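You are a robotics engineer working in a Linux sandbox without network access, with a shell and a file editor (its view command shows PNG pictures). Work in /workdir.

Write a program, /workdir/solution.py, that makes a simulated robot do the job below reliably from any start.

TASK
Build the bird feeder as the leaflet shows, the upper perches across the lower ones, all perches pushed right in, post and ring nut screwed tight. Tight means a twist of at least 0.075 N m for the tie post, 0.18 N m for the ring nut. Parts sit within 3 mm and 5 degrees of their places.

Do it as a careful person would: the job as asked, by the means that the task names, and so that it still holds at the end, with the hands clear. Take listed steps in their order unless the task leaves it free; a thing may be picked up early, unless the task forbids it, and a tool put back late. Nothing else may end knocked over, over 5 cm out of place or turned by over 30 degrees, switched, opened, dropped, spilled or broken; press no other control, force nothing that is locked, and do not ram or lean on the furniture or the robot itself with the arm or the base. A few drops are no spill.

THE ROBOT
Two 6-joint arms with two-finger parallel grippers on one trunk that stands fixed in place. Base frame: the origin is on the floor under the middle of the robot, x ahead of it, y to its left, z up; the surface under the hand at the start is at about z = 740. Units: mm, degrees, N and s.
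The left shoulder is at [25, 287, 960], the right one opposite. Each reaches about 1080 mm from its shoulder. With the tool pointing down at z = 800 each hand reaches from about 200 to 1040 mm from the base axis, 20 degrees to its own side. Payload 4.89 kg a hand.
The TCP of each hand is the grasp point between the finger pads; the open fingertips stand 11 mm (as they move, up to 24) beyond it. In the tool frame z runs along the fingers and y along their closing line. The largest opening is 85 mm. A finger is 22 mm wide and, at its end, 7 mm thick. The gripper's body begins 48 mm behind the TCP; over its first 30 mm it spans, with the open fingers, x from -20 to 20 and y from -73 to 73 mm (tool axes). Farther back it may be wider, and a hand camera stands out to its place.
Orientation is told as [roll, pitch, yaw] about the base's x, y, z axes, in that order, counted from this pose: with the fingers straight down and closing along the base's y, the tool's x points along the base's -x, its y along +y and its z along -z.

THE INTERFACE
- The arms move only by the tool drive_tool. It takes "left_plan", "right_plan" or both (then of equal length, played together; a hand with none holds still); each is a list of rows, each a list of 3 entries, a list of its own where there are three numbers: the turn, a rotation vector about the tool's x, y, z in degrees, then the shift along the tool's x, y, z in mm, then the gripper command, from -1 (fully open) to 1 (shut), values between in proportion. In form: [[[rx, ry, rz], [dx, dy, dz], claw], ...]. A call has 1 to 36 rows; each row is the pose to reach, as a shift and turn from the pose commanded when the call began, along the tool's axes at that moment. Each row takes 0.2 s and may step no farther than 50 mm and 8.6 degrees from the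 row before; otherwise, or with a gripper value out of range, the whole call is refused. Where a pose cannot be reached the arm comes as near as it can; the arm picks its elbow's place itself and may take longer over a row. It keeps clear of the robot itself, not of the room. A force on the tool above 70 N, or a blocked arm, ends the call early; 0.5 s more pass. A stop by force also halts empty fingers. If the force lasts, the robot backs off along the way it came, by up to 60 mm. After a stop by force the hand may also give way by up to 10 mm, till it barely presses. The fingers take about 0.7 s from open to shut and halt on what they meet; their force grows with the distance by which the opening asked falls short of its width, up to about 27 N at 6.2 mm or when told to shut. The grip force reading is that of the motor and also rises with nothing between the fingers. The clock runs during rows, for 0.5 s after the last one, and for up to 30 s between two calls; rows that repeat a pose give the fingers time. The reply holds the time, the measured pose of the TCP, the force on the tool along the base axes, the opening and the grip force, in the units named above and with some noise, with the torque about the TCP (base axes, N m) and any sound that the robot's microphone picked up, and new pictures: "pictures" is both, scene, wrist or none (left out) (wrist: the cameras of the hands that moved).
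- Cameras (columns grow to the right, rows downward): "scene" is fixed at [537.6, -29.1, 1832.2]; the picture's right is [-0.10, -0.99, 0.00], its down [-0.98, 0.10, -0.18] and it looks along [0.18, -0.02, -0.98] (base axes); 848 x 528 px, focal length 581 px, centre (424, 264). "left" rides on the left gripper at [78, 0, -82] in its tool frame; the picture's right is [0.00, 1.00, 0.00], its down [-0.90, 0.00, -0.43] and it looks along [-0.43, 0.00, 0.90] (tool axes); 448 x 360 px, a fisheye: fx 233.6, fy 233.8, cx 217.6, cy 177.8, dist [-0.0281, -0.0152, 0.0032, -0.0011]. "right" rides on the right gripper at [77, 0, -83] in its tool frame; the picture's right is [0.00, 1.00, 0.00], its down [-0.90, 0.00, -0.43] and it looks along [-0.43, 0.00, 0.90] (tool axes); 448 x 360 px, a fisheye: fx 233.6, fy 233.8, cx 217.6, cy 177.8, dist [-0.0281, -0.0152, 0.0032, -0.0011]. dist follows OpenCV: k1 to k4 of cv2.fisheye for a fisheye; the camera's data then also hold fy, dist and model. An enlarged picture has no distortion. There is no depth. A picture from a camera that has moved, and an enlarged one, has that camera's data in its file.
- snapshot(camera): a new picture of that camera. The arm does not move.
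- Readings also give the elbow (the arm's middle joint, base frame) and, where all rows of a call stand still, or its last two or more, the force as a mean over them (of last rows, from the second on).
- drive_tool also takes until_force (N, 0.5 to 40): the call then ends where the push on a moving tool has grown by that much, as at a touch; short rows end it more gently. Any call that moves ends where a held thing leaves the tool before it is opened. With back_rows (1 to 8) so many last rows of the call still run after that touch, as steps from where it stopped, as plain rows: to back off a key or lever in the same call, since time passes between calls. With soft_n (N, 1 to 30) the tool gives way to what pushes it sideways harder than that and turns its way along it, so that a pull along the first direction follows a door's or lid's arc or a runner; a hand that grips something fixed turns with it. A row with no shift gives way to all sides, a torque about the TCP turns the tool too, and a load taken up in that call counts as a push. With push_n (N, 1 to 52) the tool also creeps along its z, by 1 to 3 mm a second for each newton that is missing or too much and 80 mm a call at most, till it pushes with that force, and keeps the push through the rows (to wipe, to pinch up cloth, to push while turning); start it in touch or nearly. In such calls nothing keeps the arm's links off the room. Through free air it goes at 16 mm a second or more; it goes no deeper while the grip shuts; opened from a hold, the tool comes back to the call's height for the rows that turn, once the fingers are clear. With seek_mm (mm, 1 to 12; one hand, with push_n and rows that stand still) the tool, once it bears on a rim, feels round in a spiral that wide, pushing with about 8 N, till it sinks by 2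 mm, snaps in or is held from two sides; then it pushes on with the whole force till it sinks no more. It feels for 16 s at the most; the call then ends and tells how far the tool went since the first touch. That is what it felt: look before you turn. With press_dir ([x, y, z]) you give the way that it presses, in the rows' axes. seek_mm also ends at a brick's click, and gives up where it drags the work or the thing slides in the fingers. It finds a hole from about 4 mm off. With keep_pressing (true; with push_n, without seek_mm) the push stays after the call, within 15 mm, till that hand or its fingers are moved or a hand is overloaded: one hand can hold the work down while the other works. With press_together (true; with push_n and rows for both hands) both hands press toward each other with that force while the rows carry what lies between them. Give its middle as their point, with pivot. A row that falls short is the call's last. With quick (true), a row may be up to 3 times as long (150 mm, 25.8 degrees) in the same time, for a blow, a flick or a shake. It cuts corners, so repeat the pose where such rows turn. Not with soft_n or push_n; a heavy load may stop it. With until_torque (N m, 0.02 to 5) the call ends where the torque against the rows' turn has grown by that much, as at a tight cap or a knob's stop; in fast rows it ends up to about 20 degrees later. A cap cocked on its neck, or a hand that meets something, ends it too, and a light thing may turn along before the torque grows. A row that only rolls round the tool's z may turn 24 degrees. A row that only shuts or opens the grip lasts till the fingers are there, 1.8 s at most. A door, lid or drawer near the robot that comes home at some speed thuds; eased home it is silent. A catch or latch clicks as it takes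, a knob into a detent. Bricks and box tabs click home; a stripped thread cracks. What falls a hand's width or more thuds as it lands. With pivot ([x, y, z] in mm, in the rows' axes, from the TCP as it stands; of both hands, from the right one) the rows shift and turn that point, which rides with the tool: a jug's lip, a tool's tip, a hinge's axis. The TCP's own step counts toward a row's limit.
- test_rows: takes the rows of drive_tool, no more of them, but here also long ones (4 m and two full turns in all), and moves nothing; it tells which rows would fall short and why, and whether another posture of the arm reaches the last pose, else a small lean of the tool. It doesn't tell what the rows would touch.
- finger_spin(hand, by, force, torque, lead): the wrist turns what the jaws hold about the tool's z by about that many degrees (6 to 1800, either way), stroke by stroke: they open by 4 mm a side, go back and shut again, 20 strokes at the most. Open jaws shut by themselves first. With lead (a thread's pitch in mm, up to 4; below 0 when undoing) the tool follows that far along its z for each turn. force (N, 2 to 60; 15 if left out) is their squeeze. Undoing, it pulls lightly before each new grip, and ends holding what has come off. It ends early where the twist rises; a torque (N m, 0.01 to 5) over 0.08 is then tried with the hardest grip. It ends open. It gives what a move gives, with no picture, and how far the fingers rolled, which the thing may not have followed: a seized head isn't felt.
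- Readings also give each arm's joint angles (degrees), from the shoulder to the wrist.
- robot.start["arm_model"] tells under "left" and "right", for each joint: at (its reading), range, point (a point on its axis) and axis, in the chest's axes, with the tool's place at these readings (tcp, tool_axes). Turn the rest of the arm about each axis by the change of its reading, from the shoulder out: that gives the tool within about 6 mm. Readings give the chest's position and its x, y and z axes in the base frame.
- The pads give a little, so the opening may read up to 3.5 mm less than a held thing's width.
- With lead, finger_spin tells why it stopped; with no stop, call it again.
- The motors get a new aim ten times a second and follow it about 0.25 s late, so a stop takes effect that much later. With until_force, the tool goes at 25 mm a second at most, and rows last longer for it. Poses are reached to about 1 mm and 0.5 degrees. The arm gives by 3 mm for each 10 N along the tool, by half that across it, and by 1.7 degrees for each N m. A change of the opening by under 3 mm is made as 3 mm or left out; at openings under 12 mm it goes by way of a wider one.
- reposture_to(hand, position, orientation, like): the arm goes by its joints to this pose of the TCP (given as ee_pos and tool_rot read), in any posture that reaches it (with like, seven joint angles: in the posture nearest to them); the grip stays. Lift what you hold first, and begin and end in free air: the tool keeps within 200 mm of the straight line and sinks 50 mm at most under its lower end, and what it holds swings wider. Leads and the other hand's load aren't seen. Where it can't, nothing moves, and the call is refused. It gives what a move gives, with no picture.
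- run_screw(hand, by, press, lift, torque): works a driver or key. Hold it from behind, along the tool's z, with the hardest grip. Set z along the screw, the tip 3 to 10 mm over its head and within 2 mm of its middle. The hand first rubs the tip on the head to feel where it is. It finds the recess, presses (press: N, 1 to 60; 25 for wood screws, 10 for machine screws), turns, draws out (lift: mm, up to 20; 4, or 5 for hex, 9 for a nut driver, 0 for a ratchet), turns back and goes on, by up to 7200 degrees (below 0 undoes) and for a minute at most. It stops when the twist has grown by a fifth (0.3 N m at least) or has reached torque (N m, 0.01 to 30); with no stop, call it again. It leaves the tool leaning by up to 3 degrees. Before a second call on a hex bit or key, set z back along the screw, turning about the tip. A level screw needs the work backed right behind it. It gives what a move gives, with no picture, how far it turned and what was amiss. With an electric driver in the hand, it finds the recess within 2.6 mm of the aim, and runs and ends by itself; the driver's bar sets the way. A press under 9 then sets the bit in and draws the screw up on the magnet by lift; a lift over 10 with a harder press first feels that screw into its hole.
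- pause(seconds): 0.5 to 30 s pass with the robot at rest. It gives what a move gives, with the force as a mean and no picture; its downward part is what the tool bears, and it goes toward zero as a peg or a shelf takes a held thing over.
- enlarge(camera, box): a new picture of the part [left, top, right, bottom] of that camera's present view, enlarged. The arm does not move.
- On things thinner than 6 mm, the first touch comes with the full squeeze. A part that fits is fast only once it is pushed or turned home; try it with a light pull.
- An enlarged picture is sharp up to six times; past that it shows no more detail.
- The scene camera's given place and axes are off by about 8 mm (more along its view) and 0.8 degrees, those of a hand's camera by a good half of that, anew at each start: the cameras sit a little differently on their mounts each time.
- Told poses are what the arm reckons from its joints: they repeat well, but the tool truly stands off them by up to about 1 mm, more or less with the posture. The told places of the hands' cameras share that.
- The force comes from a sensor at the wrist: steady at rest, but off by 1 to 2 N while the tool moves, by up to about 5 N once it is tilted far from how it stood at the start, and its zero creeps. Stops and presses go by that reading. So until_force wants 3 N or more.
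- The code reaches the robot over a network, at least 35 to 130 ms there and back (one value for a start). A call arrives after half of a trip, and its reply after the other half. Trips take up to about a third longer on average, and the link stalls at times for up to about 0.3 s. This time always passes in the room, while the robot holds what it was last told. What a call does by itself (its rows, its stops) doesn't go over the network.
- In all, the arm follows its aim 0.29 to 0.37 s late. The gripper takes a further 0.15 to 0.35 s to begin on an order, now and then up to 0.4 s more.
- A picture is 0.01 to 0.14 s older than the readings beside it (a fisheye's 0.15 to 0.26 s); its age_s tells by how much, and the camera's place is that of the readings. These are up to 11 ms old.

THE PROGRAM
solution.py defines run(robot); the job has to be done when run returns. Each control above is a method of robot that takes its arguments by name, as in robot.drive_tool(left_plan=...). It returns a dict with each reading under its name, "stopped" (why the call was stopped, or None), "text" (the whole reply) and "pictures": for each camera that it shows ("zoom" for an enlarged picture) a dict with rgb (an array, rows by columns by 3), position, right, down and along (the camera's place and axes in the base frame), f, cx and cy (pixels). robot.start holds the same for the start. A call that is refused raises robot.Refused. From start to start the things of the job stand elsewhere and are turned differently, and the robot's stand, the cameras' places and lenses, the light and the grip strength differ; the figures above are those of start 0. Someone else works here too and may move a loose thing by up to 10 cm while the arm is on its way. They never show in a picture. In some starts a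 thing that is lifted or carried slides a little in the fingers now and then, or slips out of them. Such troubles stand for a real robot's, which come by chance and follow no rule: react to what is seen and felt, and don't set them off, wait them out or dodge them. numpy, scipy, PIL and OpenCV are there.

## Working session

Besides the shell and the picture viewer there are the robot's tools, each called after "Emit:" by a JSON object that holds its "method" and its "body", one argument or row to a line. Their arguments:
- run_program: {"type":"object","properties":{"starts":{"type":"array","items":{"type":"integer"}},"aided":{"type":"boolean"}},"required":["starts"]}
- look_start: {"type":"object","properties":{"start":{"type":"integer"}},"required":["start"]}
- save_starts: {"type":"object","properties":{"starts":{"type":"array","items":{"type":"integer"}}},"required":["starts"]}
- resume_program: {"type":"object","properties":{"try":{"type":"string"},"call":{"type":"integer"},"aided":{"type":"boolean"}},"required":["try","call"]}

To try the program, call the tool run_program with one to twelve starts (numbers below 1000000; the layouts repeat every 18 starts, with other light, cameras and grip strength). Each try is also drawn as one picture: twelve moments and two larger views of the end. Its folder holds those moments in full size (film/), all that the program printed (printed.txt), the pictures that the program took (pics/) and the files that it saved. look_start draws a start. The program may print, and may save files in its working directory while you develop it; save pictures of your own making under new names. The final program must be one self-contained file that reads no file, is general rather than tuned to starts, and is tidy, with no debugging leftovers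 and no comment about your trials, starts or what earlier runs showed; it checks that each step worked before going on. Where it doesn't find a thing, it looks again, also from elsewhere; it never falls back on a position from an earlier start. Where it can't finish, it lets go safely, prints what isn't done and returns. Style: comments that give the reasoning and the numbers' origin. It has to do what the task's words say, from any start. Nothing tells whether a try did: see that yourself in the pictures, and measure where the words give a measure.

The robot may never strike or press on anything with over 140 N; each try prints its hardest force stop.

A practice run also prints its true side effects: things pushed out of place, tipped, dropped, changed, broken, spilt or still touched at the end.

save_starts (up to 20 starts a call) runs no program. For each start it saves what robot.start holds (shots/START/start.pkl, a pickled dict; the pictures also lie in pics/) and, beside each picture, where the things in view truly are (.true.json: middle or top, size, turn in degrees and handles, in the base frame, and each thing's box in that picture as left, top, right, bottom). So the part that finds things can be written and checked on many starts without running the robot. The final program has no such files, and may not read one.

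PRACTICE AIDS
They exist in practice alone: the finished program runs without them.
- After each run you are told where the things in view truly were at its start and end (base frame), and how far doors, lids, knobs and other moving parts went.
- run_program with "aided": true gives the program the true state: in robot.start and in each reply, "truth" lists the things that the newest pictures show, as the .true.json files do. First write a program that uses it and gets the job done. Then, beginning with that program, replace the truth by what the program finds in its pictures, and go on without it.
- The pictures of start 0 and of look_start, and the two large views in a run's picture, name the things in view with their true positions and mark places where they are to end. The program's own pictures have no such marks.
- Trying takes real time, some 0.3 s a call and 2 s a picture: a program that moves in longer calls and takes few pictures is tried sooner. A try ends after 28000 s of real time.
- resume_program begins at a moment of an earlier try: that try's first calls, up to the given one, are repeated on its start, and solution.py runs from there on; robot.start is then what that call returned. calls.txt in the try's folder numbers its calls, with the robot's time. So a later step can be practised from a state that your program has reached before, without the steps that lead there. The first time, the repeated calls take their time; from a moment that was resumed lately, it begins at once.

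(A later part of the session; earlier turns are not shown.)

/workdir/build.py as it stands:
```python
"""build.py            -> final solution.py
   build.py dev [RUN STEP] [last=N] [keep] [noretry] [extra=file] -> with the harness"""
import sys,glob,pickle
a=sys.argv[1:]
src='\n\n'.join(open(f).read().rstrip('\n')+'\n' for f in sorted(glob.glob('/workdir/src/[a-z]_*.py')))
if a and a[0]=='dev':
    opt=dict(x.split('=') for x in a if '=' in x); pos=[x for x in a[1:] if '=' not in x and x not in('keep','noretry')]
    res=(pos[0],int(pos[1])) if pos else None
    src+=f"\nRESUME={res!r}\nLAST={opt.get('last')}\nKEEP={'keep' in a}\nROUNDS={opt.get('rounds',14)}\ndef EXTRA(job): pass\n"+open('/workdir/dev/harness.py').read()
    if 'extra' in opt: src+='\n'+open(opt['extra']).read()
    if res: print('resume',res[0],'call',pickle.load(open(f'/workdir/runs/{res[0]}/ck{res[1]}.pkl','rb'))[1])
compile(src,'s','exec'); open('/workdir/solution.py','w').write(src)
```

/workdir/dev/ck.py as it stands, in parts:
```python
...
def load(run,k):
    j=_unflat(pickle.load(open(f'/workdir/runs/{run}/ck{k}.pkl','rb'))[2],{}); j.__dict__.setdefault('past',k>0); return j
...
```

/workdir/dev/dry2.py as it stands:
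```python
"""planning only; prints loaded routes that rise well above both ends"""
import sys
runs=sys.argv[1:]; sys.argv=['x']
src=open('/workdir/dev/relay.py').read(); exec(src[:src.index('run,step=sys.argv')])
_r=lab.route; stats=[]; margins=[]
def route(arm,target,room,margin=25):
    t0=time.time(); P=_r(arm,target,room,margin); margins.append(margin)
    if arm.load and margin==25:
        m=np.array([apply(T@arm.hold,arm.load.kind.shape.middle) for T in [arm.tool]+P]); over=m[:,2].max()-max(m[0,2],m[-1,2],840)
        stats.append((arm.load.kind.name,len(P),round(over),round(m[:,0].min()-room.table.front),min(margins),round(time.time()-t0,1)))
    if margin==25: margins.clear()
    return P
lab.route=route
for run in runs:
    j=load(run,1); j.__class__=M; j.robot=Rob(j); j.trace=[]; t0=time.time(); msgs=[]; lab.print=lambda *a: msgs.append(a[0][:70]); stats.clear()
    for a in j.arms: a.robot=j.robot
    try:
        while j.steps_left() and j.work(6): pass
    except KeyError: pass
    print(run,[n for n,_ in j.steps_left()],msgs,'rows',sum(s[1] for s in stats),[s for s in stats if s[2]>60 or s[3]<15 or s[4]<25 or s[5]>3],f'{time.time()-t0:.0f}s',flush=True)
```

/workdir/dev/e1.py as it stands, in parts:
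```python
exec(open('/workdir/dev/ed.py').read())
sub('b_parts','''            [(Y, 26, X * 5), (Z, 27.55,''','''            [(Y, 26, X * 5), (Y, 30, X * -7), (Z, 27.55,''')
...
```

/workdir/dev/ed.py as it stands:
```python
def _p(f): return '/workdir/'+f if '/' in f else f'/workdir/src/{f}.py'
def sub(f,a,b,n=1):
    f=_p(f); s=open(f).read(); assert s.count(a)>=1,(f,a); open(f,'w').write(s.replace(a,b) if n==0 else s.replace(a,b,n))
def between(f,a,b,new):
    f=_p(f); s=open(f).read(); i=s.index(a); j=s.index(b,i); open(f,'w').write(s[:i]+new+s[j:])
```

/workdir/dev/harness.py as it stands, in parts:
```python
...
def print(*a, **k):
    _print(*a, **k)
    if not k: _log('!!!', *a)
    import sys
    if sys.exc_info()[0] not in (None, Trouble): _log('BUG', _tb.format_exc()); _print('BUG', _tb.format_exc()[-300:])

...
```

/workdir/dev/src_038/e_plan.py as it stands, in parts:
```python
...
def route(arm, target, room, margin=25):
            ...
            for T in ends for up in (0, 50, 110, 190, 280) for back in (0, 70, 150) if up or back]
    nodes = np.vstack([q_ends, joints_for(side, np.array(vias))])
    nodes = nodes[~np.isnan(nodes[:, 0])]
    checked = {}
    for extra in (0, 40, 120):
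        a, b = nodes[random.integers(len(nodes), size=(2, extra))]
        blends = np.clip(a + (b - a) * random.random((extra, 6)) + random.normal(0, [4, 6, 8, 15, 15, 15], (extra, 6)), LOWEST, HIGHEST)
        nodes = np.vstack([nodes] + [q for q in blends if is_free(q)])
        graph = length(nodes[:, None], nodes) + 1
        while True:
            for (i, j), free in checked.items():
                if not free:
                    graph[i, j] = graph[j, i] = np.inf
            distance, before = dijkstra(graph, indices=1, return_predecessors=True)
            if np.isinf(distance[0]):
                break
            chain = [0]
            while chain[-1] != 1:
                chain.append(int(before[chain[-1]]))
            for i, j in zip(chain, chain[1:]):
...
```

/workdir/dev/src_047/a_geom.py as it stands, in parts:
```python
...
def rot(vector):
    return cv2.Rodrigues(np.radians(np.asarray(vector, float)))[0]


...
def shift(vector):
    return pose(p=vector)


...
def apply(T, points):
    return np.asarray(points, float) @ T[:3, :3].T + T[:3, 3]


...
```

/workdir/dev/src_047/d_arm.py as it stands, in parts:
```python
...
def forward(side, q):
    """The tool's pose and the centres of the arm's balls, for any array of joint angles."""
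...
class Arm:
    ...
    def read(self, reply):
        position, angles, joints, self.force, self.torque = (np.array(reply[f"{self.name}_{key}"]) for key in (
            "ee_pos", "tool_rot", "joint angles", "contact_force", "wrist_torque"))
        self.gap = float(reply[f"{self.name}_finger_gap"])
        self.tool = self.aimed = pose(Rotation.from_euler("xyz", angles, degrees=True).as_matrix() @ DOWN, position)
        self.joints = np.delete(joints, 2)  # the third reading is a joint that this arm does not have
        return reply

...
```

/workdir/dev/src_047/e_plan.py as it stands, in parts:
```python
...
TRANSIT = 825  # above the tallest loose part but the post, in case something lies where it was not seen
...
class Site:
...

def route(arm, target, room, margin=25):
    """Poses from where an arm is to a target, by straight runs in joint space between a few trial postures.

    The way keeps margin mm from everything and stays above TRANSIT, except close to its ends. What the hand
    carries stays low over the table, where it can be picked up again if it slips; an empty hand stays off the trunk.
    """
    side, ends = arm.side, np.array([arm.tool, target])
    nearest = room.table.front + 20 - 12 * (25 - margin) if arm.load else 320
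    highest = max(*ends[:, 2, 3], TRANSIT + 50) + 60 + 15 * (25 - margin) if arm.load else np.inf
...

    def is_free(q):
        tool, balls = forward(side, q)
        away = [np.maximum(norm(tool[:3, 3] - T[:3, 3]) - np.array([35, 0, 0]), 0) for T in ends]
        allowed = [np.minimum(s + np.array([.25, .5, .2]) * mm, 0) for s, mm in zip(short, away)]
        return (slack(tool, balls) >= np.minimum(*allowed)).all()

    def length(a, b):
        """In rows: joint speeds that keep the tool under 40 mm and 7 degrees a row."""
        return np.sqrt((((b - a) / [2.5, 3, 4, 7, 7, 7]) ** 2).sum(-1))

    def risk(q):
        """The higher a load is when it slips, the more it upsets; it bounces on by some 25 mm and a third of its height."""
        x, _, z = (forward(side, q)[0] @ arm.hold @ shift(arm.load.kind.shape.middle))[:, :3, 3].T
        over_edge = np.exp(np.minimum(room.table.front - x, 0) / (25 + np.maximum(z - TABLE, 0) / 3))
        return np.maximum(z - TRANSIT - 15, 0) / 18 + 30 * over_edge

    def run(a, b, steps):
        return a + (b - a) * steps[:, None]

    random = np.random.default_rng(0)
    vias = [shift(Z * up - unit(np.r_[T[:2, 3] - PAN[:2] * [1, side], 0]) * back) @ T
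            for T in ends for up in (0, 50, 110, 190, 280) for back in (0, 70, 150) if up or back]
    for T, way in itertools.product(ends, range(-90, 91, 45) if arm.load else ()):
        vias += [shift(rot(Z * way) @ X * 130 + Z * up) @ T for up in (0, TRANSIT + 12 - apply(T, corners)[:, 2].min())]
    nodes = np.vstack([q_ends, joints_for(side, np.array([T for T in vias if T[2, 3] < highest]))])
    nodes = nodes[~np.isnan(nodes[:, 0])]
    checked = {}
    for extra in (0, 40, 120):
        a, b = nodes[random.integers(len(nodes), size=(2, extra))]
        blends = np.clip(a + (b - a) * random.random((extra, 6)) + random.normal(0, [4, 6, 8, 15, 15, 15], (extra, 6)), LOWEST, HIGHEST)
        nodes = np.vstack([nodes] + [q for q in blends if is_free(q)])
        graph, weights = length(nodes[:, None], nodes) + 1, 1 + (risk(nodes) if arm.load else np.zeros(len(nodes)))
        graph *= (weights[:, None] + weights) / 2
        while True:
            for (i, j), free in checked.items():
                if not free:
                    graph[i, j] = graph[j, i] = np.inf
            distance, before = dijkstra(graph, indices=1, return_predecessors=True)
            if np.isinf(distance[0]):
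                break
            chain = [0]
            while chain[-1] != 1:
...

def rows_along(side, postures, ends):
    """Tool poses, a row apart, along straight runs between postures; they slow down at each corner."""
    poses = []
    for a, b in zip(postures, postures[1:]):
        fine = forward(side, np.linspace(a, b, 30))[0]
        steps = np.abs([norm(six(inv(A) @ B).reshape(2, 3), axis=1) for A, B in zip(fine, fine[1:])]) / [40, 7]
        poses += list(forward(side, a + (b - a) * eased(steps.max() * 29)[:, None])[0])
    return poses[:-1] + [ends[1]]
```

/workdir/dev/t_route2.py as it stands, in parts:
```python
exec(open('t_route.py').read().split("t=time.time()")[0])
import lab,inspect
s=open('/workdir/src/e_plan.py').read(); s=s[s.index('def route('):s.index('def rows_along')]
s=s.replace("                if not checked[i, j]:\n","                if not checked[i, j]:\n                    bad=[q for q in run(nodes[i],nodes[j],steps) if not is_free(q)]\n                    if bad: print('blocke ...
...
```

```bash
cd /workdir/dev; cat > t_var.py <<'EOF'
import sys
from ck import *
import inspect
s=open('/workdir/src/e_plan.py').read(); s=s[s.index('def route'):s.index('def rows_along')]
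def rep(a,b):
    global s
    assert a in s,a; s=s.replace(a,b)
v=sys.argv[1]
if 'A' in v: rep('np.array([.25, .5, .2])','np.array([.25, .25 if arm.load else .5, .2])')
if 'B' in v:
    rep('''        graph, weights = length(nodes[:, None], nodes) + 1, 1 + (risk(nodes) if arm.load else np.zeros(len(nodes)))
        graph *= (weights[:, None] + weights) / 2
''','''        graph = length(nodes[:, None], nodes) + 1
        if arm.load:
            graph *= 1 + sum(risk((nodes[:, None] + (nodes - nodes[:, None]) * share).reshape(-1, 6)) for share in (.17, .5, .83)).reshape(graph.shape) / 3
''')
if 'C' in v:
    rep('''vias += [shift(rot(Z * way) @ X * 130 + Z * up) @ T for up in (0, TRANSIT + 12 - apply(T, corners)[:, 2].min())]''',
        '''vias += [shift(rot(Z * way) @ X * far + Z * up) @ T for far in (70, 140) for up in (0, min(TRANSIT + 12 - apply(T, corners)[:, 2].min(), far / 3.5))]''')
if 'D' in v: rep('30 * over_edge','80 * over_edge')
exec(s,lab.__dict__); print(v); exec(open('t_route.py').read())
EOF
(python3 t_var.py A > /tmp/v1; python3 t_var.py ABC >> /tmp/v1) & (python3 t_var.py AB > /tmp/v2;  python3 t_var.py ABCD >> /tmp/v2); wait; cat /tmp/v1 /tmp/v2
```

```text
A
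139 routes rows 22.2 p-rows 3.14 mean p 0.141 mean h 162 length 444 p-mm 67.1 early p 0.072 worst time 1.0 all 34s
{'roof': (22, 3.9, 0.01), 'collar': (25, 3.9, 0.01), 'port': (28, 2.5, 0.08), 'ring nut': (30, 7.4, 0.13), 'perch': (9, 1.0, 0.1), 'post': (32, 5.8, 0.09), 'washer': (22, 3.4, 0.04), 'tube': (22, 4.5, 0.06)}
ABC
139 routes rows 19.7 p-rows 2.70 mean p 0.137 mean h 155 length 424 p-mm 61.6 early p 0.071 worst time 2.2 all 64s
{'roof': (20, 3.9, 0.02), 'collar': (23, 2.8, 0.01), 'port': (26, 2.2, 0.08), 'ring nut': (30, 6.9, 0.13), 'perch': (7, 0.8, 0.09), 'post': (30, 6.8, 0.11), 'washer': (17, 2.5, 0.04), 'tube': (16, 3.2, 0.07)}
AB
139 routes rows 21.0 p-rows 3.09 mean p 0.147 mean h 163 length 441 p-mm 67.8 early p 0.074 worst time 1.7 all 37s
{'roof': (21, 3.7, 0.01), 'collar': (23, 4.0, 0.02), 'port': (26, 2.3, 0.09), 'ring nut': (30, 7.4, 0.13), 'perch': (9, 1.0, 0.1), 'post': (31, 6.1, 0.09), 'washer': (20, 3.3, 0.04), 'tube': (20, 4.3, 0.06)}
ABCD
139 routes rows 20.6 p-rows 2.60 mean p 0.126 mean h 156 length 453 p-mm 60.8 early p 0.065 worst time 1.9 all 65s
{'roof': (20, 3.9, 0.02), 'collar': (23, 2.8, 0.01), 'port': (27, 2.1, 0.07), 'ring nut': (32, 6.7, 0.13), 'perch': (8, 0.8, 0.09), 'post': (32, 6.2, 0.07), 'washer': (18, 2.5, 0.03), 'tube': (18, 3.0, 0.06)}
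```

```bash
cd /workdir/dev; python3 - <<'EOF'
exec(open('/workdir/dev/ed.py').read())
if 'climb' not in open('/workdir/src/e_plan.py').read():
    sub('e_plan','''    def is_free(q):
''','''    climb = .25 if arm.load else .5  # mm per mm; a load first gets away from the table's edge, and then gains height

    def is_free(q):
''')
    sub('e_plan','np.array([.25, .5, .2])','np.array([.25, climb, .2])')
    sub('e_plan','''        x, _, z = (forward(side, q)[0] @ arm.hold @ shift(arm.load.kind.shape.middle))[:, :3, 3].T
''','''        x, _, z = (forward(side, q)[0] @ arm.hold @ shift(arm.load.kind.shape.middle))[:, :3, 3].T
''')
    sub('e_plan','30 * over_edge','80 * over_edge')
    sub('e_plan','''    for T, way in itertools.product(ends, range(-90, 91, 45) if arm.load else ()):
        vias += [shift(rot(Z * way) @ X * 130 + Z * up) @ T for up in (0, TRANSIT + 12 - apply(T, corners)[:, 2].min())]
''','''    for T, way, far in itertools.product(ends, range(-90, 91, 45) if arm.load else (), (70, 140)):
        rise = min(TRANSIT + 12 - apply(T, corners)[:, 2].min(), 1.15 * climb * far)
        vias += [shift(rot(Z * way) @ X * far + Z * up) @ T for up in (0, rise)]
''')
    sub('e_plan','''        graph, weights = length(nodes[:, None], nodes) + 1, 1 + (risk(nodes) if arm.load else np.zeros(len(nodes)))
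        graph *= (weights[:, None] + weights) / 2
''','''        graph = length(nodes[:, None], nodes) + 1
        if arm.load:
            graph *= 1 + np.array([np.mean([risk(q + (nodes - q) * share) for share in (1 / 6, 1 / 2, 5 / 6)], axis=0) for q in nodes])
''')
EOF
sed -n '/^def route/,/^def rows_along/p' ../src/e_plan.py | sed -n 26,62p; (python3 t_route.py > /tmp/v1 2>&1 & python3 dry2.py 044_start208 045_start213 > /tmp/v2 2>&1; wait); cat /tmp/v1 /tmp/v2
```

```text
    short = [np.minimum(slack(T, balls), 0) - 2 for T, balls in zip(*forward(side, q_ends))]

    climb = .25 if arm.load else .5  # mm per mm; a load first gets away from the table's edge, and then gains height

    def is_free(q):
        tool, balls = forward(side, q)
        away = [np.maximum(norm(tool[:3, 3] - T[:3, 3]) - np.array([35, 0, 0]), 0) for T in ends]
        allowed = [np.minimum(s + np.array([.25, climb, .2]) * mm, 0) for s, mm in zip(short, away)]
        return (slack(tool, balls) >= np.minimum(*allowed)).all()

    def length(a, b):
        """In rows: joint speeds that keep the tool under 40 mm and 7 degrees a row."""
        return np.sqrt((((b - a) / [2.5, 3, 4, 7, 7, 7]) ** 2).sum(-1))

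    def risk(q):
        """The higher a load is when it slips, the more it upsets; it bounces on by some 25 mm and a third of its height."""
        x, _, z = (forward(side, q)[0] @ arm.hold @ shift(arm.load.kind.shape.middle))[:, :3, 3].T
        over_edge = np.exp(np.minimum(room.table.front - x, 0) / (25 + np.maximum(z - TABLE, 0) / 3))
        return np.maximum(z - TRANSIT - 15, 0) / 18 + 80 * over_edge

    def run(a, b, steps):
        return a + (b - a) * steps[:, None]

    random = np.random.default_rng(0)
    vias = [shift(Z * up - unit(np.r_[T[:2, 3] - PAN[:2] * [1, side], 0]) * back) @ T
            for T in ends for up in (0, 50, 110, 190, 280) for back in (0, 70, 150) if up or back]
    for T, way, far in itertools.product(ends, range(-90, 91, 45) if arm.load else (), (70, 140)):
        rise = min(TRANSIT + 12 - apply(T, corners)[:, 2].min(), 1.15 * climb * far)
        vias += [shift(rot(Z * way) @ X * far + Z * up) @ T for up in (0, rise)]
    nodes = np.vstack([q_ends, joints_for(side, np.array([T for T in vias if T[2, 3] < highest]))])
    nodes = nodes[~np.isnan(nodes[:, 0])]
    checked = {}
    for extra in (0, 40, 120):
        a, b = nodes[random.integers(len(nodes), size=(2, extra))]
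        blends = np.clip(a + (b - a) * random.random((extra, 6)) + random.normal(0, [4, 6, 8, 15, 15, 15], (extra, 6)), LOWEST, HIGHEST)
        nodes = np.vstack([nodes] + [q for q in blends if is_free(q)])
139 routes rows 20.5 p-rows 2.57 mean p 0.125 mean h 157 length 451 p-mm 60.1 early p 0.065 worst time 1.4 all 78s
{'roof': (20, 3.9, 0.02), 'collar': (23, 2.8, 0.01), 'port': (27, 2.1, 0.07), 'ring nut': (32, 6.7, 0.13), 'perch': (8, 0.8, 0.09), 'post': (31, 5.6, 0.06), 'washer': (18, 2.5, 0.03), 'tube': (18, 3.0, 0.06)}
044_start208 [] [] rows 296 [] 54s
045_start213 [] [] rows 392 [] 60s
```

```bash
cd /workdir/dev; python3 - <<'EOF'
exec(open('/workdir/dev/ed.py').read())
sub('e_plan','''zip(*forward(side, q_ends))]

    climb''','''zip(*forward(side, q_ends))]
    climb''')
EOF
cd ..; python3 build.py; cp -r src dev/src_049; cp solution.py dev/final_049.py; md5sum solution.py; tail -11 solution.py
```

```text
fa6696cc7f52bc81fee6f3d28dc9600c  solution.py

def run(robot):
    job = Job(robot)
    while job.steps_left() and job.work():
        pass
    try:
        job.finish()
    except Exception as trouble:
        print(f"clearing the hands: {trouble}")
    left = [name for name, _ in job.steps_left()]
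    print("Not done: " + ", ".join(left) if left else "The feeder is built.")
```

Emit:
{"method": "run_program", "body": {
  "starts": [223,224,225,226,227]
}}

```text
start 223: the program ran to its end; ended at 1555 s after 657 calls; force stops 0; side effects: none; picture: runs/049_start223/film.png
truly, at the start (base frame, mm): seed dish middle [841.0, -91.0, 754.0], turned -119.0 degrees; port collar middle [904.0, 322.0, 781.0], turned -173.0 degrees; feeding port middle [871.0, 264.0, 763.0], turned 92.0 degrees; perch middle [697.0, -295.0, 762.0], turned -91.0 degrees; feeding port middle [708.0, 223.0, 763.0], turned -26.0 degrees; perch middle [739.0, -296.0, 762.0], turned -91.0 degrees; seed tube middle [791.0, 282.0, 769.0], turned -122.0 degrees; port collar middle [944.0, 163.0, 781.0], turned -36.0 degrees; feeding port middle [693.0, 33.0, 754.0], turned 33.0 degrees; perch middle [781.0, -297.0, 762.0], turned -91.0 degrees; feeding port middle [829.0, 89.0, 763.0], turned 177.0 degrees; perch middle [823.0, -297.0, 762.0], turned -91.0 degrees; seed tube middle [729.0, 130.0, 769.0], turned -170.0 degrees; feeder roof middle [1056.0, -351.0, 758.0], turned 13.0 degrees; rain washer middle [831.0, -402.0, 753.0], turned 10.0 degrees; tie post middle [794.0, -456.0, 866.0], turned -91.0 degrees
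truly, at the end (base frame, mm): seed dish middle [756.0, -109.0, 754.0], turned 180.0 degrees; port collar middle [756.0, -108.0, 878.0], turned 90.0 degrees; feeding port middle [756.0, -75.0, 888.0], turned 90.0 degrees; perch middle [707.0, -108.0, 775.0], turned 179.0 degrees; feeding port middle [723.0, -109.0, 800.0], turned 180.0 degrees; perch middle [756.0, -157.0, 863.0], turned -90.0 degrees; seed tube middle [756.0, -108.0, 834.0], turned 180.0 degrees; port collar middle [756.0, -109.0, 790.0], turned 180.0 degrees; feeding port middle [756.0, -141.0, 888.0], turned -90.0 degrees; perch middle [805.0, -110.0, 775.0], turned -1.0 degrees; feeding port middle [789.0, -109.0, 800.0], turned 0.0 degrees; perch middle [755.0, -59.0, 863.0], turned 91.0 degrees; seed tube middle [756.0, -108.0, 922.0], turned 180.0 degrees; feeder roof middle [756.0, -109.0, 953.0], turned 0.0 degrees; rain washer middle [756.0, -109.0, 975.0], turned 38.0 degrees; tie post middle [756.0, -109.0, 873.0], turned -31.0 degrees
post: the feeder is not where it was
tube 2: the tube slipped out of the left hand
The feeder is built.

start 224: the program ran to its end; ended at 1655 s after 654 calls; force stops 0; side effects: none; picture: runs/049_start224/film.png
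truly, at the start (base frame, mm): seed dish middle [763.0, -71.0, 754.0], turned -89.0 degrees; port collar middle [886.0, 324.0, 776.0], turned -106.0 degrees; feeding port middle [644.0, 179.0, 763.0], turned -133.0 degrees; perch middle [682.0, -268.0, 762.0], turned -94.0 degrees; feeding port middle [750.0, 338.0, 763.0], turned -77.0 degrees; perch middle [724.0, -271.0, 762.0], turned -94.0 degrees; seed tube middle [716.0, 98.0, 769.0], turned 74.0 degrees; port collar middle [867.0, 239.0, 781.0], turned -164.0 degrees; feeding port middle [797.0, 103.0, 763.0], turned -180.0 degrees; perch middle [766.0, -273.0, 762.0], turned -94.0 degrees; feeding port middle [799.0, 177.0, 763.0], turned -14.0 degrees; perch middle [808.0, -276.0, 762.0], turned -94.0 degrees; seed tube middle [673.0, 245.0, 769.0], turned 5.0 degrees; feeder roof middle [960.0, -379.0, 763.0], turned -69.0 degrees; rain washer middle [673.0, -455.0, 753.0], turned -40.0 degrees; tie post middle [771.0, -434.0, 866.0], turned -94.0 degrees
truly, at the end (base frame, mm): seed dish middle [671.0, -62.0, 754.0], turned 90.0 degrees; port collar middle [670.0, -61.0, 878.0], turned 91.0 degrees; feeding port middle [670.0, -95.0, 888.0], turned -89.0 degrees; perch middle [719.0, -61.0, 775.0], turned 1.0 degrees; feeding port middle [704.0, -62.0, 800.0], turned 0.0 degrees; perch middle [671.0, -112.0, 863.0], turned -88.0 degrees; seed tube middle [670.0, -62.0, 922.0], turned 91.0 degrees; port collar middle [671.0, -62.0, 790.0], turned 0.0 degrees; feeding port middle [637.0, -62.0, 800.0], turned -180.0 degrees; perch middle [670.0, -13.0, 863.0], turned 90.0 degrees; feeding port middle [669.0, -28.0, 888.0], turned 91.0 degrees; perch middle [621.0, -61.0, 775.0], turned 179.0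 degrees; seed tube middle [670.0, -62.0, 834.0], turned -90.0 degrees; feeder roof middle [670.0, -62.0, 953.0], turned -89.0 degrees; rain washer middle [670.0, -62.0, 975.0], turned -53.0 degrees; tie post middle [671.0, -62.0, 873.0], turned -99.0 degrees
port 1: a port is not where it was
The feeder is built.

start 225: the program ran to its end; ended at 1808 s after 724 calls; force stops 0; side effects: none; picture: runs/049_start225/film.png
truly, at the start (base frame, mm): seed dish middle [854.0, 10.0, 754.0], turned -118.0 degrees; port collar middle [962.0, 358.0, 781.0], turned -90.0 degrees; feeding port middle [757.0, 395.0, 763.0], turned 144.0 degrees; perch middle [779.0, -212.0, 762.0], turned -92.0 degrees; feeding port middle [759.0, 194.0, 763.0], turned -17.0 degrees; perch middle [821.0, -214.0, 762.0], turned -92.0 degrees; seed tube middle [745.0, 318.0, 769.0], turned -99.0 degrees; port collar middle [1011.0, 142.0, 776.0], turned 51.0 degrees; feeding port middle [919.0, 274.0, 763.0], turned 47.0 degrees; perch middle [863.0, -215.0, 762.0], turned -92.0 degrees; feeding port middle [798.0, 110.0, 755.0], turned 14.0 degrees; perch middle [905.0, -216.0, 762.0], turned -92.0 degrees; seed tube middle [866.0, 348.0, 769.0], turned -110.0 degrees; feeder roof middle [1006.0, -330.0, 767.0], turned 81.0 degrees; rain washer middle [765.0, -296.0, 753.0], turned -154.0 degrees; tie post middle [875.0, -375.0, 866.0], turned -92.0 degrees
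truly, at the end (base frame, mm): seed dish middle [758.0, -19.0, 754.0], turned 89.0 degrees; port collar middle [758.0, -19.0, 878.0], turned -1.0 degrees; feeding port middle [757.0, -53.0, 800.0], turned -91.0 degrees; perch middle [757.0, -68.0, 775.0], turned -92.0 degrees; feeding port middle [791.0, -20.0, 888.0], turned -1.0 degrees; perch middle [709.0, -18.0, 863.0], turned 178.0 degrees; seed tube middle [758.0, -19.0, 922.0], turned 179.0 degrees; port collar middle [758.0, -19.0, 790.0], turned -91.0 degrees; feeding port middle [759.0, 14.0, 800.0], turned 89.0 degrees; perch middle [807.0, -20.0, 863.0], turned -1.0 degrees; feeding port middle [725.0, -19.0, 888.0], turned 179.0 degrees; perch middle [759.0, 29.0, 775.0], turned 89.0 degrees; seed tube middle [758.0, -19.0, 834.0], turned 89.0 degrees; feeder roof middle [758.0, -19.0, 953.0], turned -1.0 degrees; rain washer middle [758.0, -20.0, 975.0], turned 161.0 degrees; tie post middle [758.0, -19.0, 873.0], turned 179.0 degrees
collar 2: a collar is not where it was
The feeder is built.

start 226: the program ran to its end; ended at 1470 s after 577 calls; force stops 0; side effects: none; picture: runs/049_start226/film.png
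truly, at the start (base frame, mm): seed dish middle [818.0, -130.0, 754.0], turned -53.0 degrees; port collar middle [895.0, 174.0, 781.0], turned 74.0 degrees; feeding port middle [694.0, 82.0, 763.0], turned -6.0 degrees; perch middle [726.0, -340.0, 762.0], turned -87.0 degrees; feeding port middle [736.0, 154.0, 763.0], turned 146.0 degrees; perch middle [768.0, -338.0, 762.0], turned -87.0 degrees; seed tube middle [808.0, 295.0, 769.0], turned 32.0 degrees; port collar middle [958.0, 21.0, 776.0], turned 177.0 degrees; feeding port middle [796.0, 186.0, 763.0], turned 46.0 degrees; perch middle [810.0, -336.0, 762.0], turned -87.0 degrees; feeding port middle [720.0, 7.0, 752.0], turned 74.0 degrees; perch middle [852.0, -334.0, 762.0], turned -87.0 degrees; seed tube middle [805.0, 32.0, 768.0], turned -46.0 degrees; feeder roof middle [929.0, -452.0, 767.0], turned -87.0 degrees; rain washer middle [759.0, -430.0, 753.0], turned -140.0 degrees; tie post middle [833.0, -495.0, 866.0], turned -87.0 degrees
truly, at the end (base frame, mm): seed dish middle [713.0, -146.0, 754.0], turned 180.0 degrees; port collar middle [713.0, -145.0, 790.0], turned 0.0 degrees; feeding port middle [712.0, -112.0, 888.0], turned 90.0 degrees; perch middle [762.0, -145.0, 775.0], turned 1.0 degrees; feeding port middle [746.0, -145.0, 800.0], turned 0.0 degrees; perch middle [712.0, -96.0, 863.0], turned 91.0 degrees; seed tube middle [713.0, -145.0, 834.0], turned -90.0 degrees; port collar middle [713.0, -145.0, 878.0], turned 90.0 degrees; feeding port middle [680.0, -146.0, 800.0], turned -180.0 degrees; perch middle [713.0, -194.0, 863.0], turned -90.0 degrees; feeding port middle [713.0, -178.0, 888.0], turned -90.0 degrees; perch middle [664.0, -145.0, 775.0], turned 179.0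 degrees; seed tube middle [713.0, -145.0, 922.0], turned 0.0 degrees; feeder roof middle [712.0, -145.0, 953.0], turned -90.0 degrees; rain washer middle [713.0, -145.0, 975.0], turned -109.0 degrees; tie post middle [713.0, -146.0, 873.0], turned -72.0 degrees
The feeder is built.

start 227: the program ran to its end; ended at 1735 s after 695 calls; force stops 0; side effects: none; picture: runs/049_start227/film.png
truly, at the start (base frame, mm): seed dish middle [870.0, 24.0, 754.0], turned -112.0 degrees; port collar middle [983.0, 361.0, 776.0], turned -111.0 degrees; feeding port middle [690.0, 348.0, 763.0], turned -166.0 degrees; perch middle [718.0, -219.0, 762.0], turned -92.0 degrees; feeding port middle [815.0, 394.0, 763.0], turned 58.0 degrees; perch middle [760.0, -221.0, 762.0], turned -92.0 degrees; seed tube middle [859.0, 216.0, 769.0], turned -118.0 degrees; port collar middle [951.0, 251.0, 776.0], turned 83.0 degrees; feeding port middle [749.0, 309.0, 763.0], turned 173.0 degrees; perch middle [802.0, -223.0, 762.0], turned -92.0 degrees; feeding port middle [701.0, 87.0, 754.0], turned 149.0 degrees; perch middle [844.0, -225.0, 762.0], turned -92.0 degrees; seed tube middle [766.0, 215.0, 769.0], turned 129.0 degrees; feeder roof middle [1034.0, -327.0, 759.0], turned -65.0 degrees; rain washer middle [827.0, -323.0, 753.0], turned 20.0 degrees; tie post middle [811.0, -383.0, 866.0], turned -92.0 degrees
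truly, at the end (base frame, mm): seed dish middle [777.0, -34.0, 754.0], turned 180.0 degrees; port collar middle [778.0, -34.0, 790.0], turned 180.0 degrees; feeding port middle [811.0, -34.0, 800.0], turned 0.0 degrees; perch middle [779.0, 15.0, 863.0], turned 90.0 degrees; feeding port middle [779.0, -67.0, 888.0], turned -90.0 degrees; perch middle [778.0, -82.0, 863.0], turned -91.0 degrees; seed tube middle [778.0, -34.0, 922.0], turned -90.0 degrees; port collar middle [778.0, -33.0, 878.0], turned 90.0 degrees; feeding port middle [779.0, 0.0, 888.0], turned 90.0 degrees; perch middle [727.0, -34.0, 774.0], turned -179.0 degrees; feeding port middle [745.0, -34.0, 800.0], turned 180.0 degrees; perch middle [828.0, -33.0, 775.0], turned 1.0 degrees; seed tube middle [778.0, -34.0, 834.0], turned 0.0 degrees; feeder roof middle [778.0, -34.0, 953.0], turned -90.0 degrees; rain washer middle [777.0, -34.0, 975.0], turned 37.0 degrees; tie post middle [777.0, -34.0, 873.0], turned -91.0 degrees
collar 2: the collar slipped out of the left hand
collar 2: the collar does not sit right
The feeder is built.
```

```bash
cd /workdir; sed -n '/def fit_perch/,/def fit_tube/p;/def mind_perches/,/def steps_left/p;/def push_in/,/def put_on/p;/def amiss/,/    def fit(/p' src/h_job.py
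```

```text
    def push_in(self, arm, out, gate, seat, forces, host):
        """Moves the load home from gate mm out, where it meets its host; it is in once it is within seat mm.

        forces: the pushes to try in turn, once it has entered.
        """
        for tries in range(4):
            if tries:
                arm.feel(self.aim(arm, out * (gate + 5)), 10, 3)
                # The post's foot may stand off along the line of sight, which the other hand's camera sees across.
                self.look_at_load(arm, self.steadying if arm.load.kind is POST and tries % 2 else None)
            if not self.look_at_feeder(arm, host, 1.5).holds and tries:
                self.look_at_feeder(arm, host, 6)  # the miss may have shoved the feeder
            arm.move(self.aim(arm, out * (gate + 3)))
            for force in forces:
                # The arm gives by 3 mm for each 10 N, so it aims that much and some more beyond the seat.
                arm.feel(self.aim(arm, out * -(2 + .4 * force)), force, 1.5)
                if tries and self.short_of(arm, out) > max(gate - 3, seat):
                    arm.seek(self.dish.pose[:3, :3] @ -out, 1 + tries, 10)
                left = self.short_of(arm, out)
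                if out[2] > .5 and left < -3.2:
                    break  # it came down beside its host
                if left < seat:
                    return
                if left > gate - 3:
                    break  # it has not entered
        raise Trouble(f"the {arm.load.kind.name} does not go home")

    def thread(self, arm, entry, gate):
        """Lowers the load over the post's tip, which it meets at most entry mm above its home, down to its host."""
        post = self.built(POST)[0]
        arm.move(self.aim(arm, Z * (entry + 5)))
        self.look_at_feeder(arm, post, 1.5, apply(post.pose, Z * 215), 30)
        arm.move(self.aim(arm, Z * (entry + 4)))
        if arm.feel(self.aim(arm, Z * (gate + 5)), 5, 5) > 2:
            arm.seek(-Z, 3, 8)
            if self.short_of(arm, Z) > gate + 7 and arm.feel(self.aim(arm, Z * (gate + 5)), 5, 5) > 2:
                raise Trouble(f"the {arm.load.kind.name} caught on the post")
        self.look_at_load(arm)

    def sound(self, arm):
        """Finds how far the post reaches out of the hand, by a touch on the dish's floor between the stud and the socket.

        The post mirrors what is round it, so that a picture hardly tells whether it has slid in the fingers.
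        """
        beside = 14 * unit(arm.tool[:3, 1] @ self.dish.pose[:3, :3] * [1, 1, 0])
        arm.move(self.aim(arm, beside + Z * self.short_of(arm, Z)))
        if arm.feel(self.aim(arm, beside - Z * 45), 4, 3) < 1:
            raise Trouble("the post's foot does not meet the dish")
        arm.load.pose = shift(-Z * (self.short_of(arm, Z) + THREAD)) @ arm.load.pose
        arm.hold = arm.taken = inv(arm.tool) @ arm.load.pose
        arm.move(self.aim(arm, beside + Z * 15), 8)
        self.look_at_load(arm)

    def build_in(self, arm):
        arm.load.home = arm.goal
        self.set_feeder(self.dish.pose)
        self.let_go(arm)

    def withdraw(self, arm, out, clear):
        """Takes the load out again the way it came; if it is stuck, it is left for the check to judge."""
        way = self.dish.pose[:3, :3] @ out * (clear - self.short_of(arm, out))
        if not arm.is_empty and arm.feel(shift(way) @ arm.tool, 12, 5) > 5:
            self.build_in(arm)

    def put_on(self, kind, homes, host, entry, gate, arms, seat=1.2):
    def amiss(self, arm, thing, out, limit=2.4):
        """Looks at a part that was let go. None if it sits at home; else its pose, askew or more than limit mm out.

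        arm: the one that has it in view, if any.
        """
        shape = thing.kind.shape
        spot = Z * 205 if thing.kind is POST else shape.middle  # the post's height shows only at its upper end
        for looks in range(3):
            if looks or arm is None:
                self.free_feeder()
                arm = arm or self.nearer_arm(thing.middle)
                self.view(arm, thing, apply(thing.pose, spot), out)
            self.find_feeder(arm)
            frame = pose(self.dish.pose[:3, :3], apply(thing.pose, spot))
            picture = arm.picture(frame[:3, 3], min(shape.radius, 70) + 12)
            play = [1.5 if thing.kind is PERCH else .5] * 3
            home, along = (self.refit(picture, thing, np.r_[.6 + mm * np.abs(out), play], frame, [arm]) for mm in (0, 3))
            if thing.kind is PERCH:
                askew = self.refit(picture, thing, [3, .8, 1.5, 1, 4, 2], thing.pose @ DROOP, [arm], thing.pose @ DROOP)
            else:
                askew = self.refit(picture, thing, [3, 3, 5, 5, 5, 5 + 5 * looks], frame, [arm])
            # A fit with more freedom always scores a little higher, so it has to win clearly, and not by hiding lines.
            for fit in (along, askew):
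                fit.score *= min((fit.count + 10) / (home.count + 10), 1)
            if askew.score > max(home.score, along.score, LIKELY) + .08:
                return None if near_alike(thing.kind, askew.pose, thing.pose, limit, 4) else askew.pose
            best = along if along.score > home.score + .02 else home
            if best.holds:
                return best.pose if (apply(best.pose, shape.middle) - thing.middle) @ frame[:3, :3] @ out > limit else None
        self.lose(thing)
        raise Trouble(f"the {thing.kind.name} is not in its place")

    def unchecked(self, kind):
        return next((thing for thing in self.built(kind) if not thing.done), None)

    def fit(self, kind, *how):
    def fit_perch(self, storey):
        """Steps 5 and 9."""
        collar, wall = self.open_side(PERCH, storey, RIGHT)
        home = wall @ shift([49, 0, 17.7])
        perch = next((perch for perch in self.built(PERCH) if norm((perch.home - home)[:3, 3]) < 30), None)
        stood_out = perch is not None and perch.measured
        if stood_out or perch is None:
            perch = self.push_perch(perch, collar, home)
        if perch:
            perch.home = home @ SAG
            # A look may be off by a mm or two, so a second, firmer push counts for more; a last look follows.
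            self.check_perch(perch, 4 if stood_out else 2.4)

    def push_perch(self, perch, collar, home):
        """Pushes in a perch that stands out, or else a new one, while the left hand holds against it; returns the perch."""
        arm, out, force = self.right, home[:3, 0], 22 if perch else 12  # from 30 N on the collar would tip
        # The roof bars the way to the collar. The opposite perch serves as well, as it is in line with the push.
        opposite = [other for other in self.built(PERCH) if norm(other.home[:3, 3] - home[:3, 3] * [-1, -1, 1]) < 30]
        self.steady([collar] + (opposite if self.built(ROOF) else []), height=TABLE + home[2, 3])
        if perch:
            perch.measured = False
            self.hold_feeder(arm, perch, grasps_of(PERCH))
            # It is levelled about its pin, lest that jam.
            lean = np.degrees(np.cross(perch.pose[:3, 0], self.dish.pose[:3, :3] @ out))
            arm.move(about(shift(apply(perch.pose, X * -33)), turn(lean)) @ arm.tool)
        elif self.bring(PERCH, [home], out, 30, [arm]):
            perch = arm.load
            try:
                self.push_in(arm, out, 17, 2, (6, 14, 22), self.dish)
            except Trouble:
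                self.withdraw(arm, out, 30)
                raise
        if perch:
            arm.feel(shift(self.dish.pose[:3, :3] @ out * -25) @ arm.tool, force, 1.5)
            perch.home = home
            self.set_feeder(self.dish.pose)
            self.let_go(arm)
        return perch

    def check_perch(self, perch, limit):
        """Views a perch from the side. If it stands out by more than limit mm, its step is open again."""
        self.set_feeder(self.dish.pose)
        perch.done = perch.measured = False
        seen = self.amiss(None, perch, unit(perch.home[:3, 3] * [1, 1, 0]), limit)
        perch.done, perch.measured = seen is None, True
        if not perch.done:
            perch.home, perch.pose = inv(self.dish.pose) @ seen, seen

    def fit_tube(self, storey):
    def mind_perches(self):
        """The perches sit loosely, so that later work can shake one outward."""
        for perch in self.built(PERCH):
            # A square view is good to about a mm. What is left after another push may be that error.
            self.check_perch(perch, 1.8 + .4 * self.last_looks)
        self.last_looks += 1
        self.minded = all(perch.done for perch in self.built(PERCH))

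    def steps_left(self):
```

```bash
cd /workdir; W=150 ./lg 045_start213 6 7 | grep -v " plan \|route" | grep "until_force\|push_n\|perch\|===" | cut -c1-150 | head -50
```

```text
=== 6 perch 1 call 242 sim 580s real
 #248 597s l 16 {'until_force': 5} p[695. 21.6 801.2] r[0. 60. 90.] F[-0.3 0. -0.8] g66.7
 #251 fit perch 0.55 n159 at [681. -180.1 762.8] moved [0.9 -1.9 0.9 -4.6 0.2 -0.3]
 #251 fit perch 0.54 n159 at [681. -179.2 761.9] moved [-0. -0. -0. -0.1 0. -0. ]
 #251 fit perch 0.18 n159 at [680.9 -171. 754.9] moved [-0.1 1.3 0. 0. -0. -0.6]
 #251 fit perch 0.26 n159 at [680.2 -161.3 745.9] moved [-0.8 2.1 0. -0. 0. -0.1]
 #253 613s r 15 {'until_force': 5} p[680.4 -192.4 779.3] r[1. -15. 88.] F[0.8 -1.1 1.2] g23.6
 #257 fit perch 0.30 n136 at [694. -73.4 775.2] moved [-0.2 0.2 0. -0.1 0.3 -0.3]
 #257 fit perch 0.30 n134 at [694. -72.9 774.8] moved [-0.6 0.2 0.6 -0.1 0.2 -0.3]
 #260 626s r 19 {'until_force': 6} p[693.5 -55.9 793.1] r[0. -15. 89.] F[1.3 -1.3 0.7] g11.5 STOP: the force on the tool changed by as much as was ask
 #261 628s r 19 {'until_force': 12} p[694.5 -51.7 793.3] r[-0. -15. 89.] F[0.9 -1.3 0.7] g11.5 STOP: the force on the tool changed by as much as was a
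 #269 fit perch 0.38 n102 at [693.9 -38.4 774.6] moved [-0.2 0.1 0.4 0.3 0. 0.2]
 #269 fit perch 0.38 n102 at [693.9 -38.4 774.6] moved [-0.2 0.1 0.4 0.3 0. 0.2]
 #269 fit perch 0.38 n102 at [694.2 -39. 774.5] moved [-8.6 0.5 3.3 -0. -7.1 0.8]
=== 7 perch 2 call 269 sim 647s real
 #275 664s l 15 {'until_force': 5} p[696.9 10.8 945.5] r[0. 0. 15.] F[-0.2 -0.1 0.3] g23.9
 #280 678s l 10 {'until_force': 4} p[691.8 3.7 945.7] r[0. 0. -165.] F[0.7 -0.7 -1.8] g12.7
 #289 701s l 15 {'until_force': 5} p[695.2 20.4 803.4] r[0. 60. 90.] F[-0.2 0. -0.9] g67.3
 #292 fit perch 0.52 n159 at [765. -183.3 763. ] moved [1. -1.9 0.8 -3.8 0.1 -0.8]
 #292 fit perch 0.52 n158 at [765. -182.3 761.9] moved [-0. -0.1 0. -0.1 0. -0. ]
 #292 fit perch 0.24 n159 at [764.6 -174.5 754.9] moved [-0.4 1.1 0. 0. 0. -0.1]
 #294 717s r 16 {'until_force': 5} p[764.3 -196.3 779.3] r[0. -15. 88.] F[1.4 -1.1 0.9] g22.3
 #298 fit perch 0.30 n148 at [695. -73.2 775.2] moved [-0.3 -0.1 -0.1 -0.1 0.1 -0.3]
 #298 fit perch 0.30 n150 at [695. -72.9 775.1] moved [-0.4 -0.1 0.2 -0.1 0.1 -0.3]
 #301 730s r 19 {'until_force': 6} p[694. -56.4 793.2] r[0. -15. 90.] F[2.3 -1.5 0.7] g11.5 STOP: the force on the tool changed by as much as was aske
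 #302 732s r 19 {'until_force': 12} p[694.4 -52.9 793.5] r[0. -14. 90.] F[1.4 -1.7 0.4] g11.5 STOP: the force on the tool changed by as much as was as
 #310 fit perch 0.22 n92 at [691.6 -38.8 775.2] moved [0.6 0.1 1.6 -0.8 -0. 0.3]
 #310 fit perch 0.24 n92 at [691.6 -39.4 775.2] moved [0.6 -0.5 1.6 -0.8 -0. 0.3]
 #310 fit perch 0.32 n92 at [691.6 -39.4 775.5] moved [-9. 0.5 4.8 -0. -7.2 0.4]
 #313 fit perch 0.46 n99 at [693.9 -39. 774.7] moved [0.3 -0.1 0.8 -0.5 -0. 0.2]
 #313 fit perch 0.46 n99 at [693.9 -39. 774.7] moved [0.3 -0.1 0.8 -0.6 -0. 0.2]
 #313 fit perch 0.47 n101 at [694. -39. 774.7] moved [-9.3 0.4 3.7 -0. -7.4 0.5]
```

```bash
cd /workdir; python3 - <<'EOF'
import cv2,numpy as np,glob
ims=[cv2.resize(cv2.imread(sorted(glob.glob(f'runs/049_start{s}/film/*.png'))[-1]),(640,400)) for s in (223,224,225,226,227)]
ims=[i[60:400,120:540] for i in ims]; ims.append(ims[0]*0)
cv2.imwrite('pics/t.png',np.vstack([np.hstack(ims[:3]),np.hstack(ims[3:])]))
EOF
md5sum solution.py
```

```text
fa6696cc7f52bc81fee6f3d28dc9600c  solution.py
```

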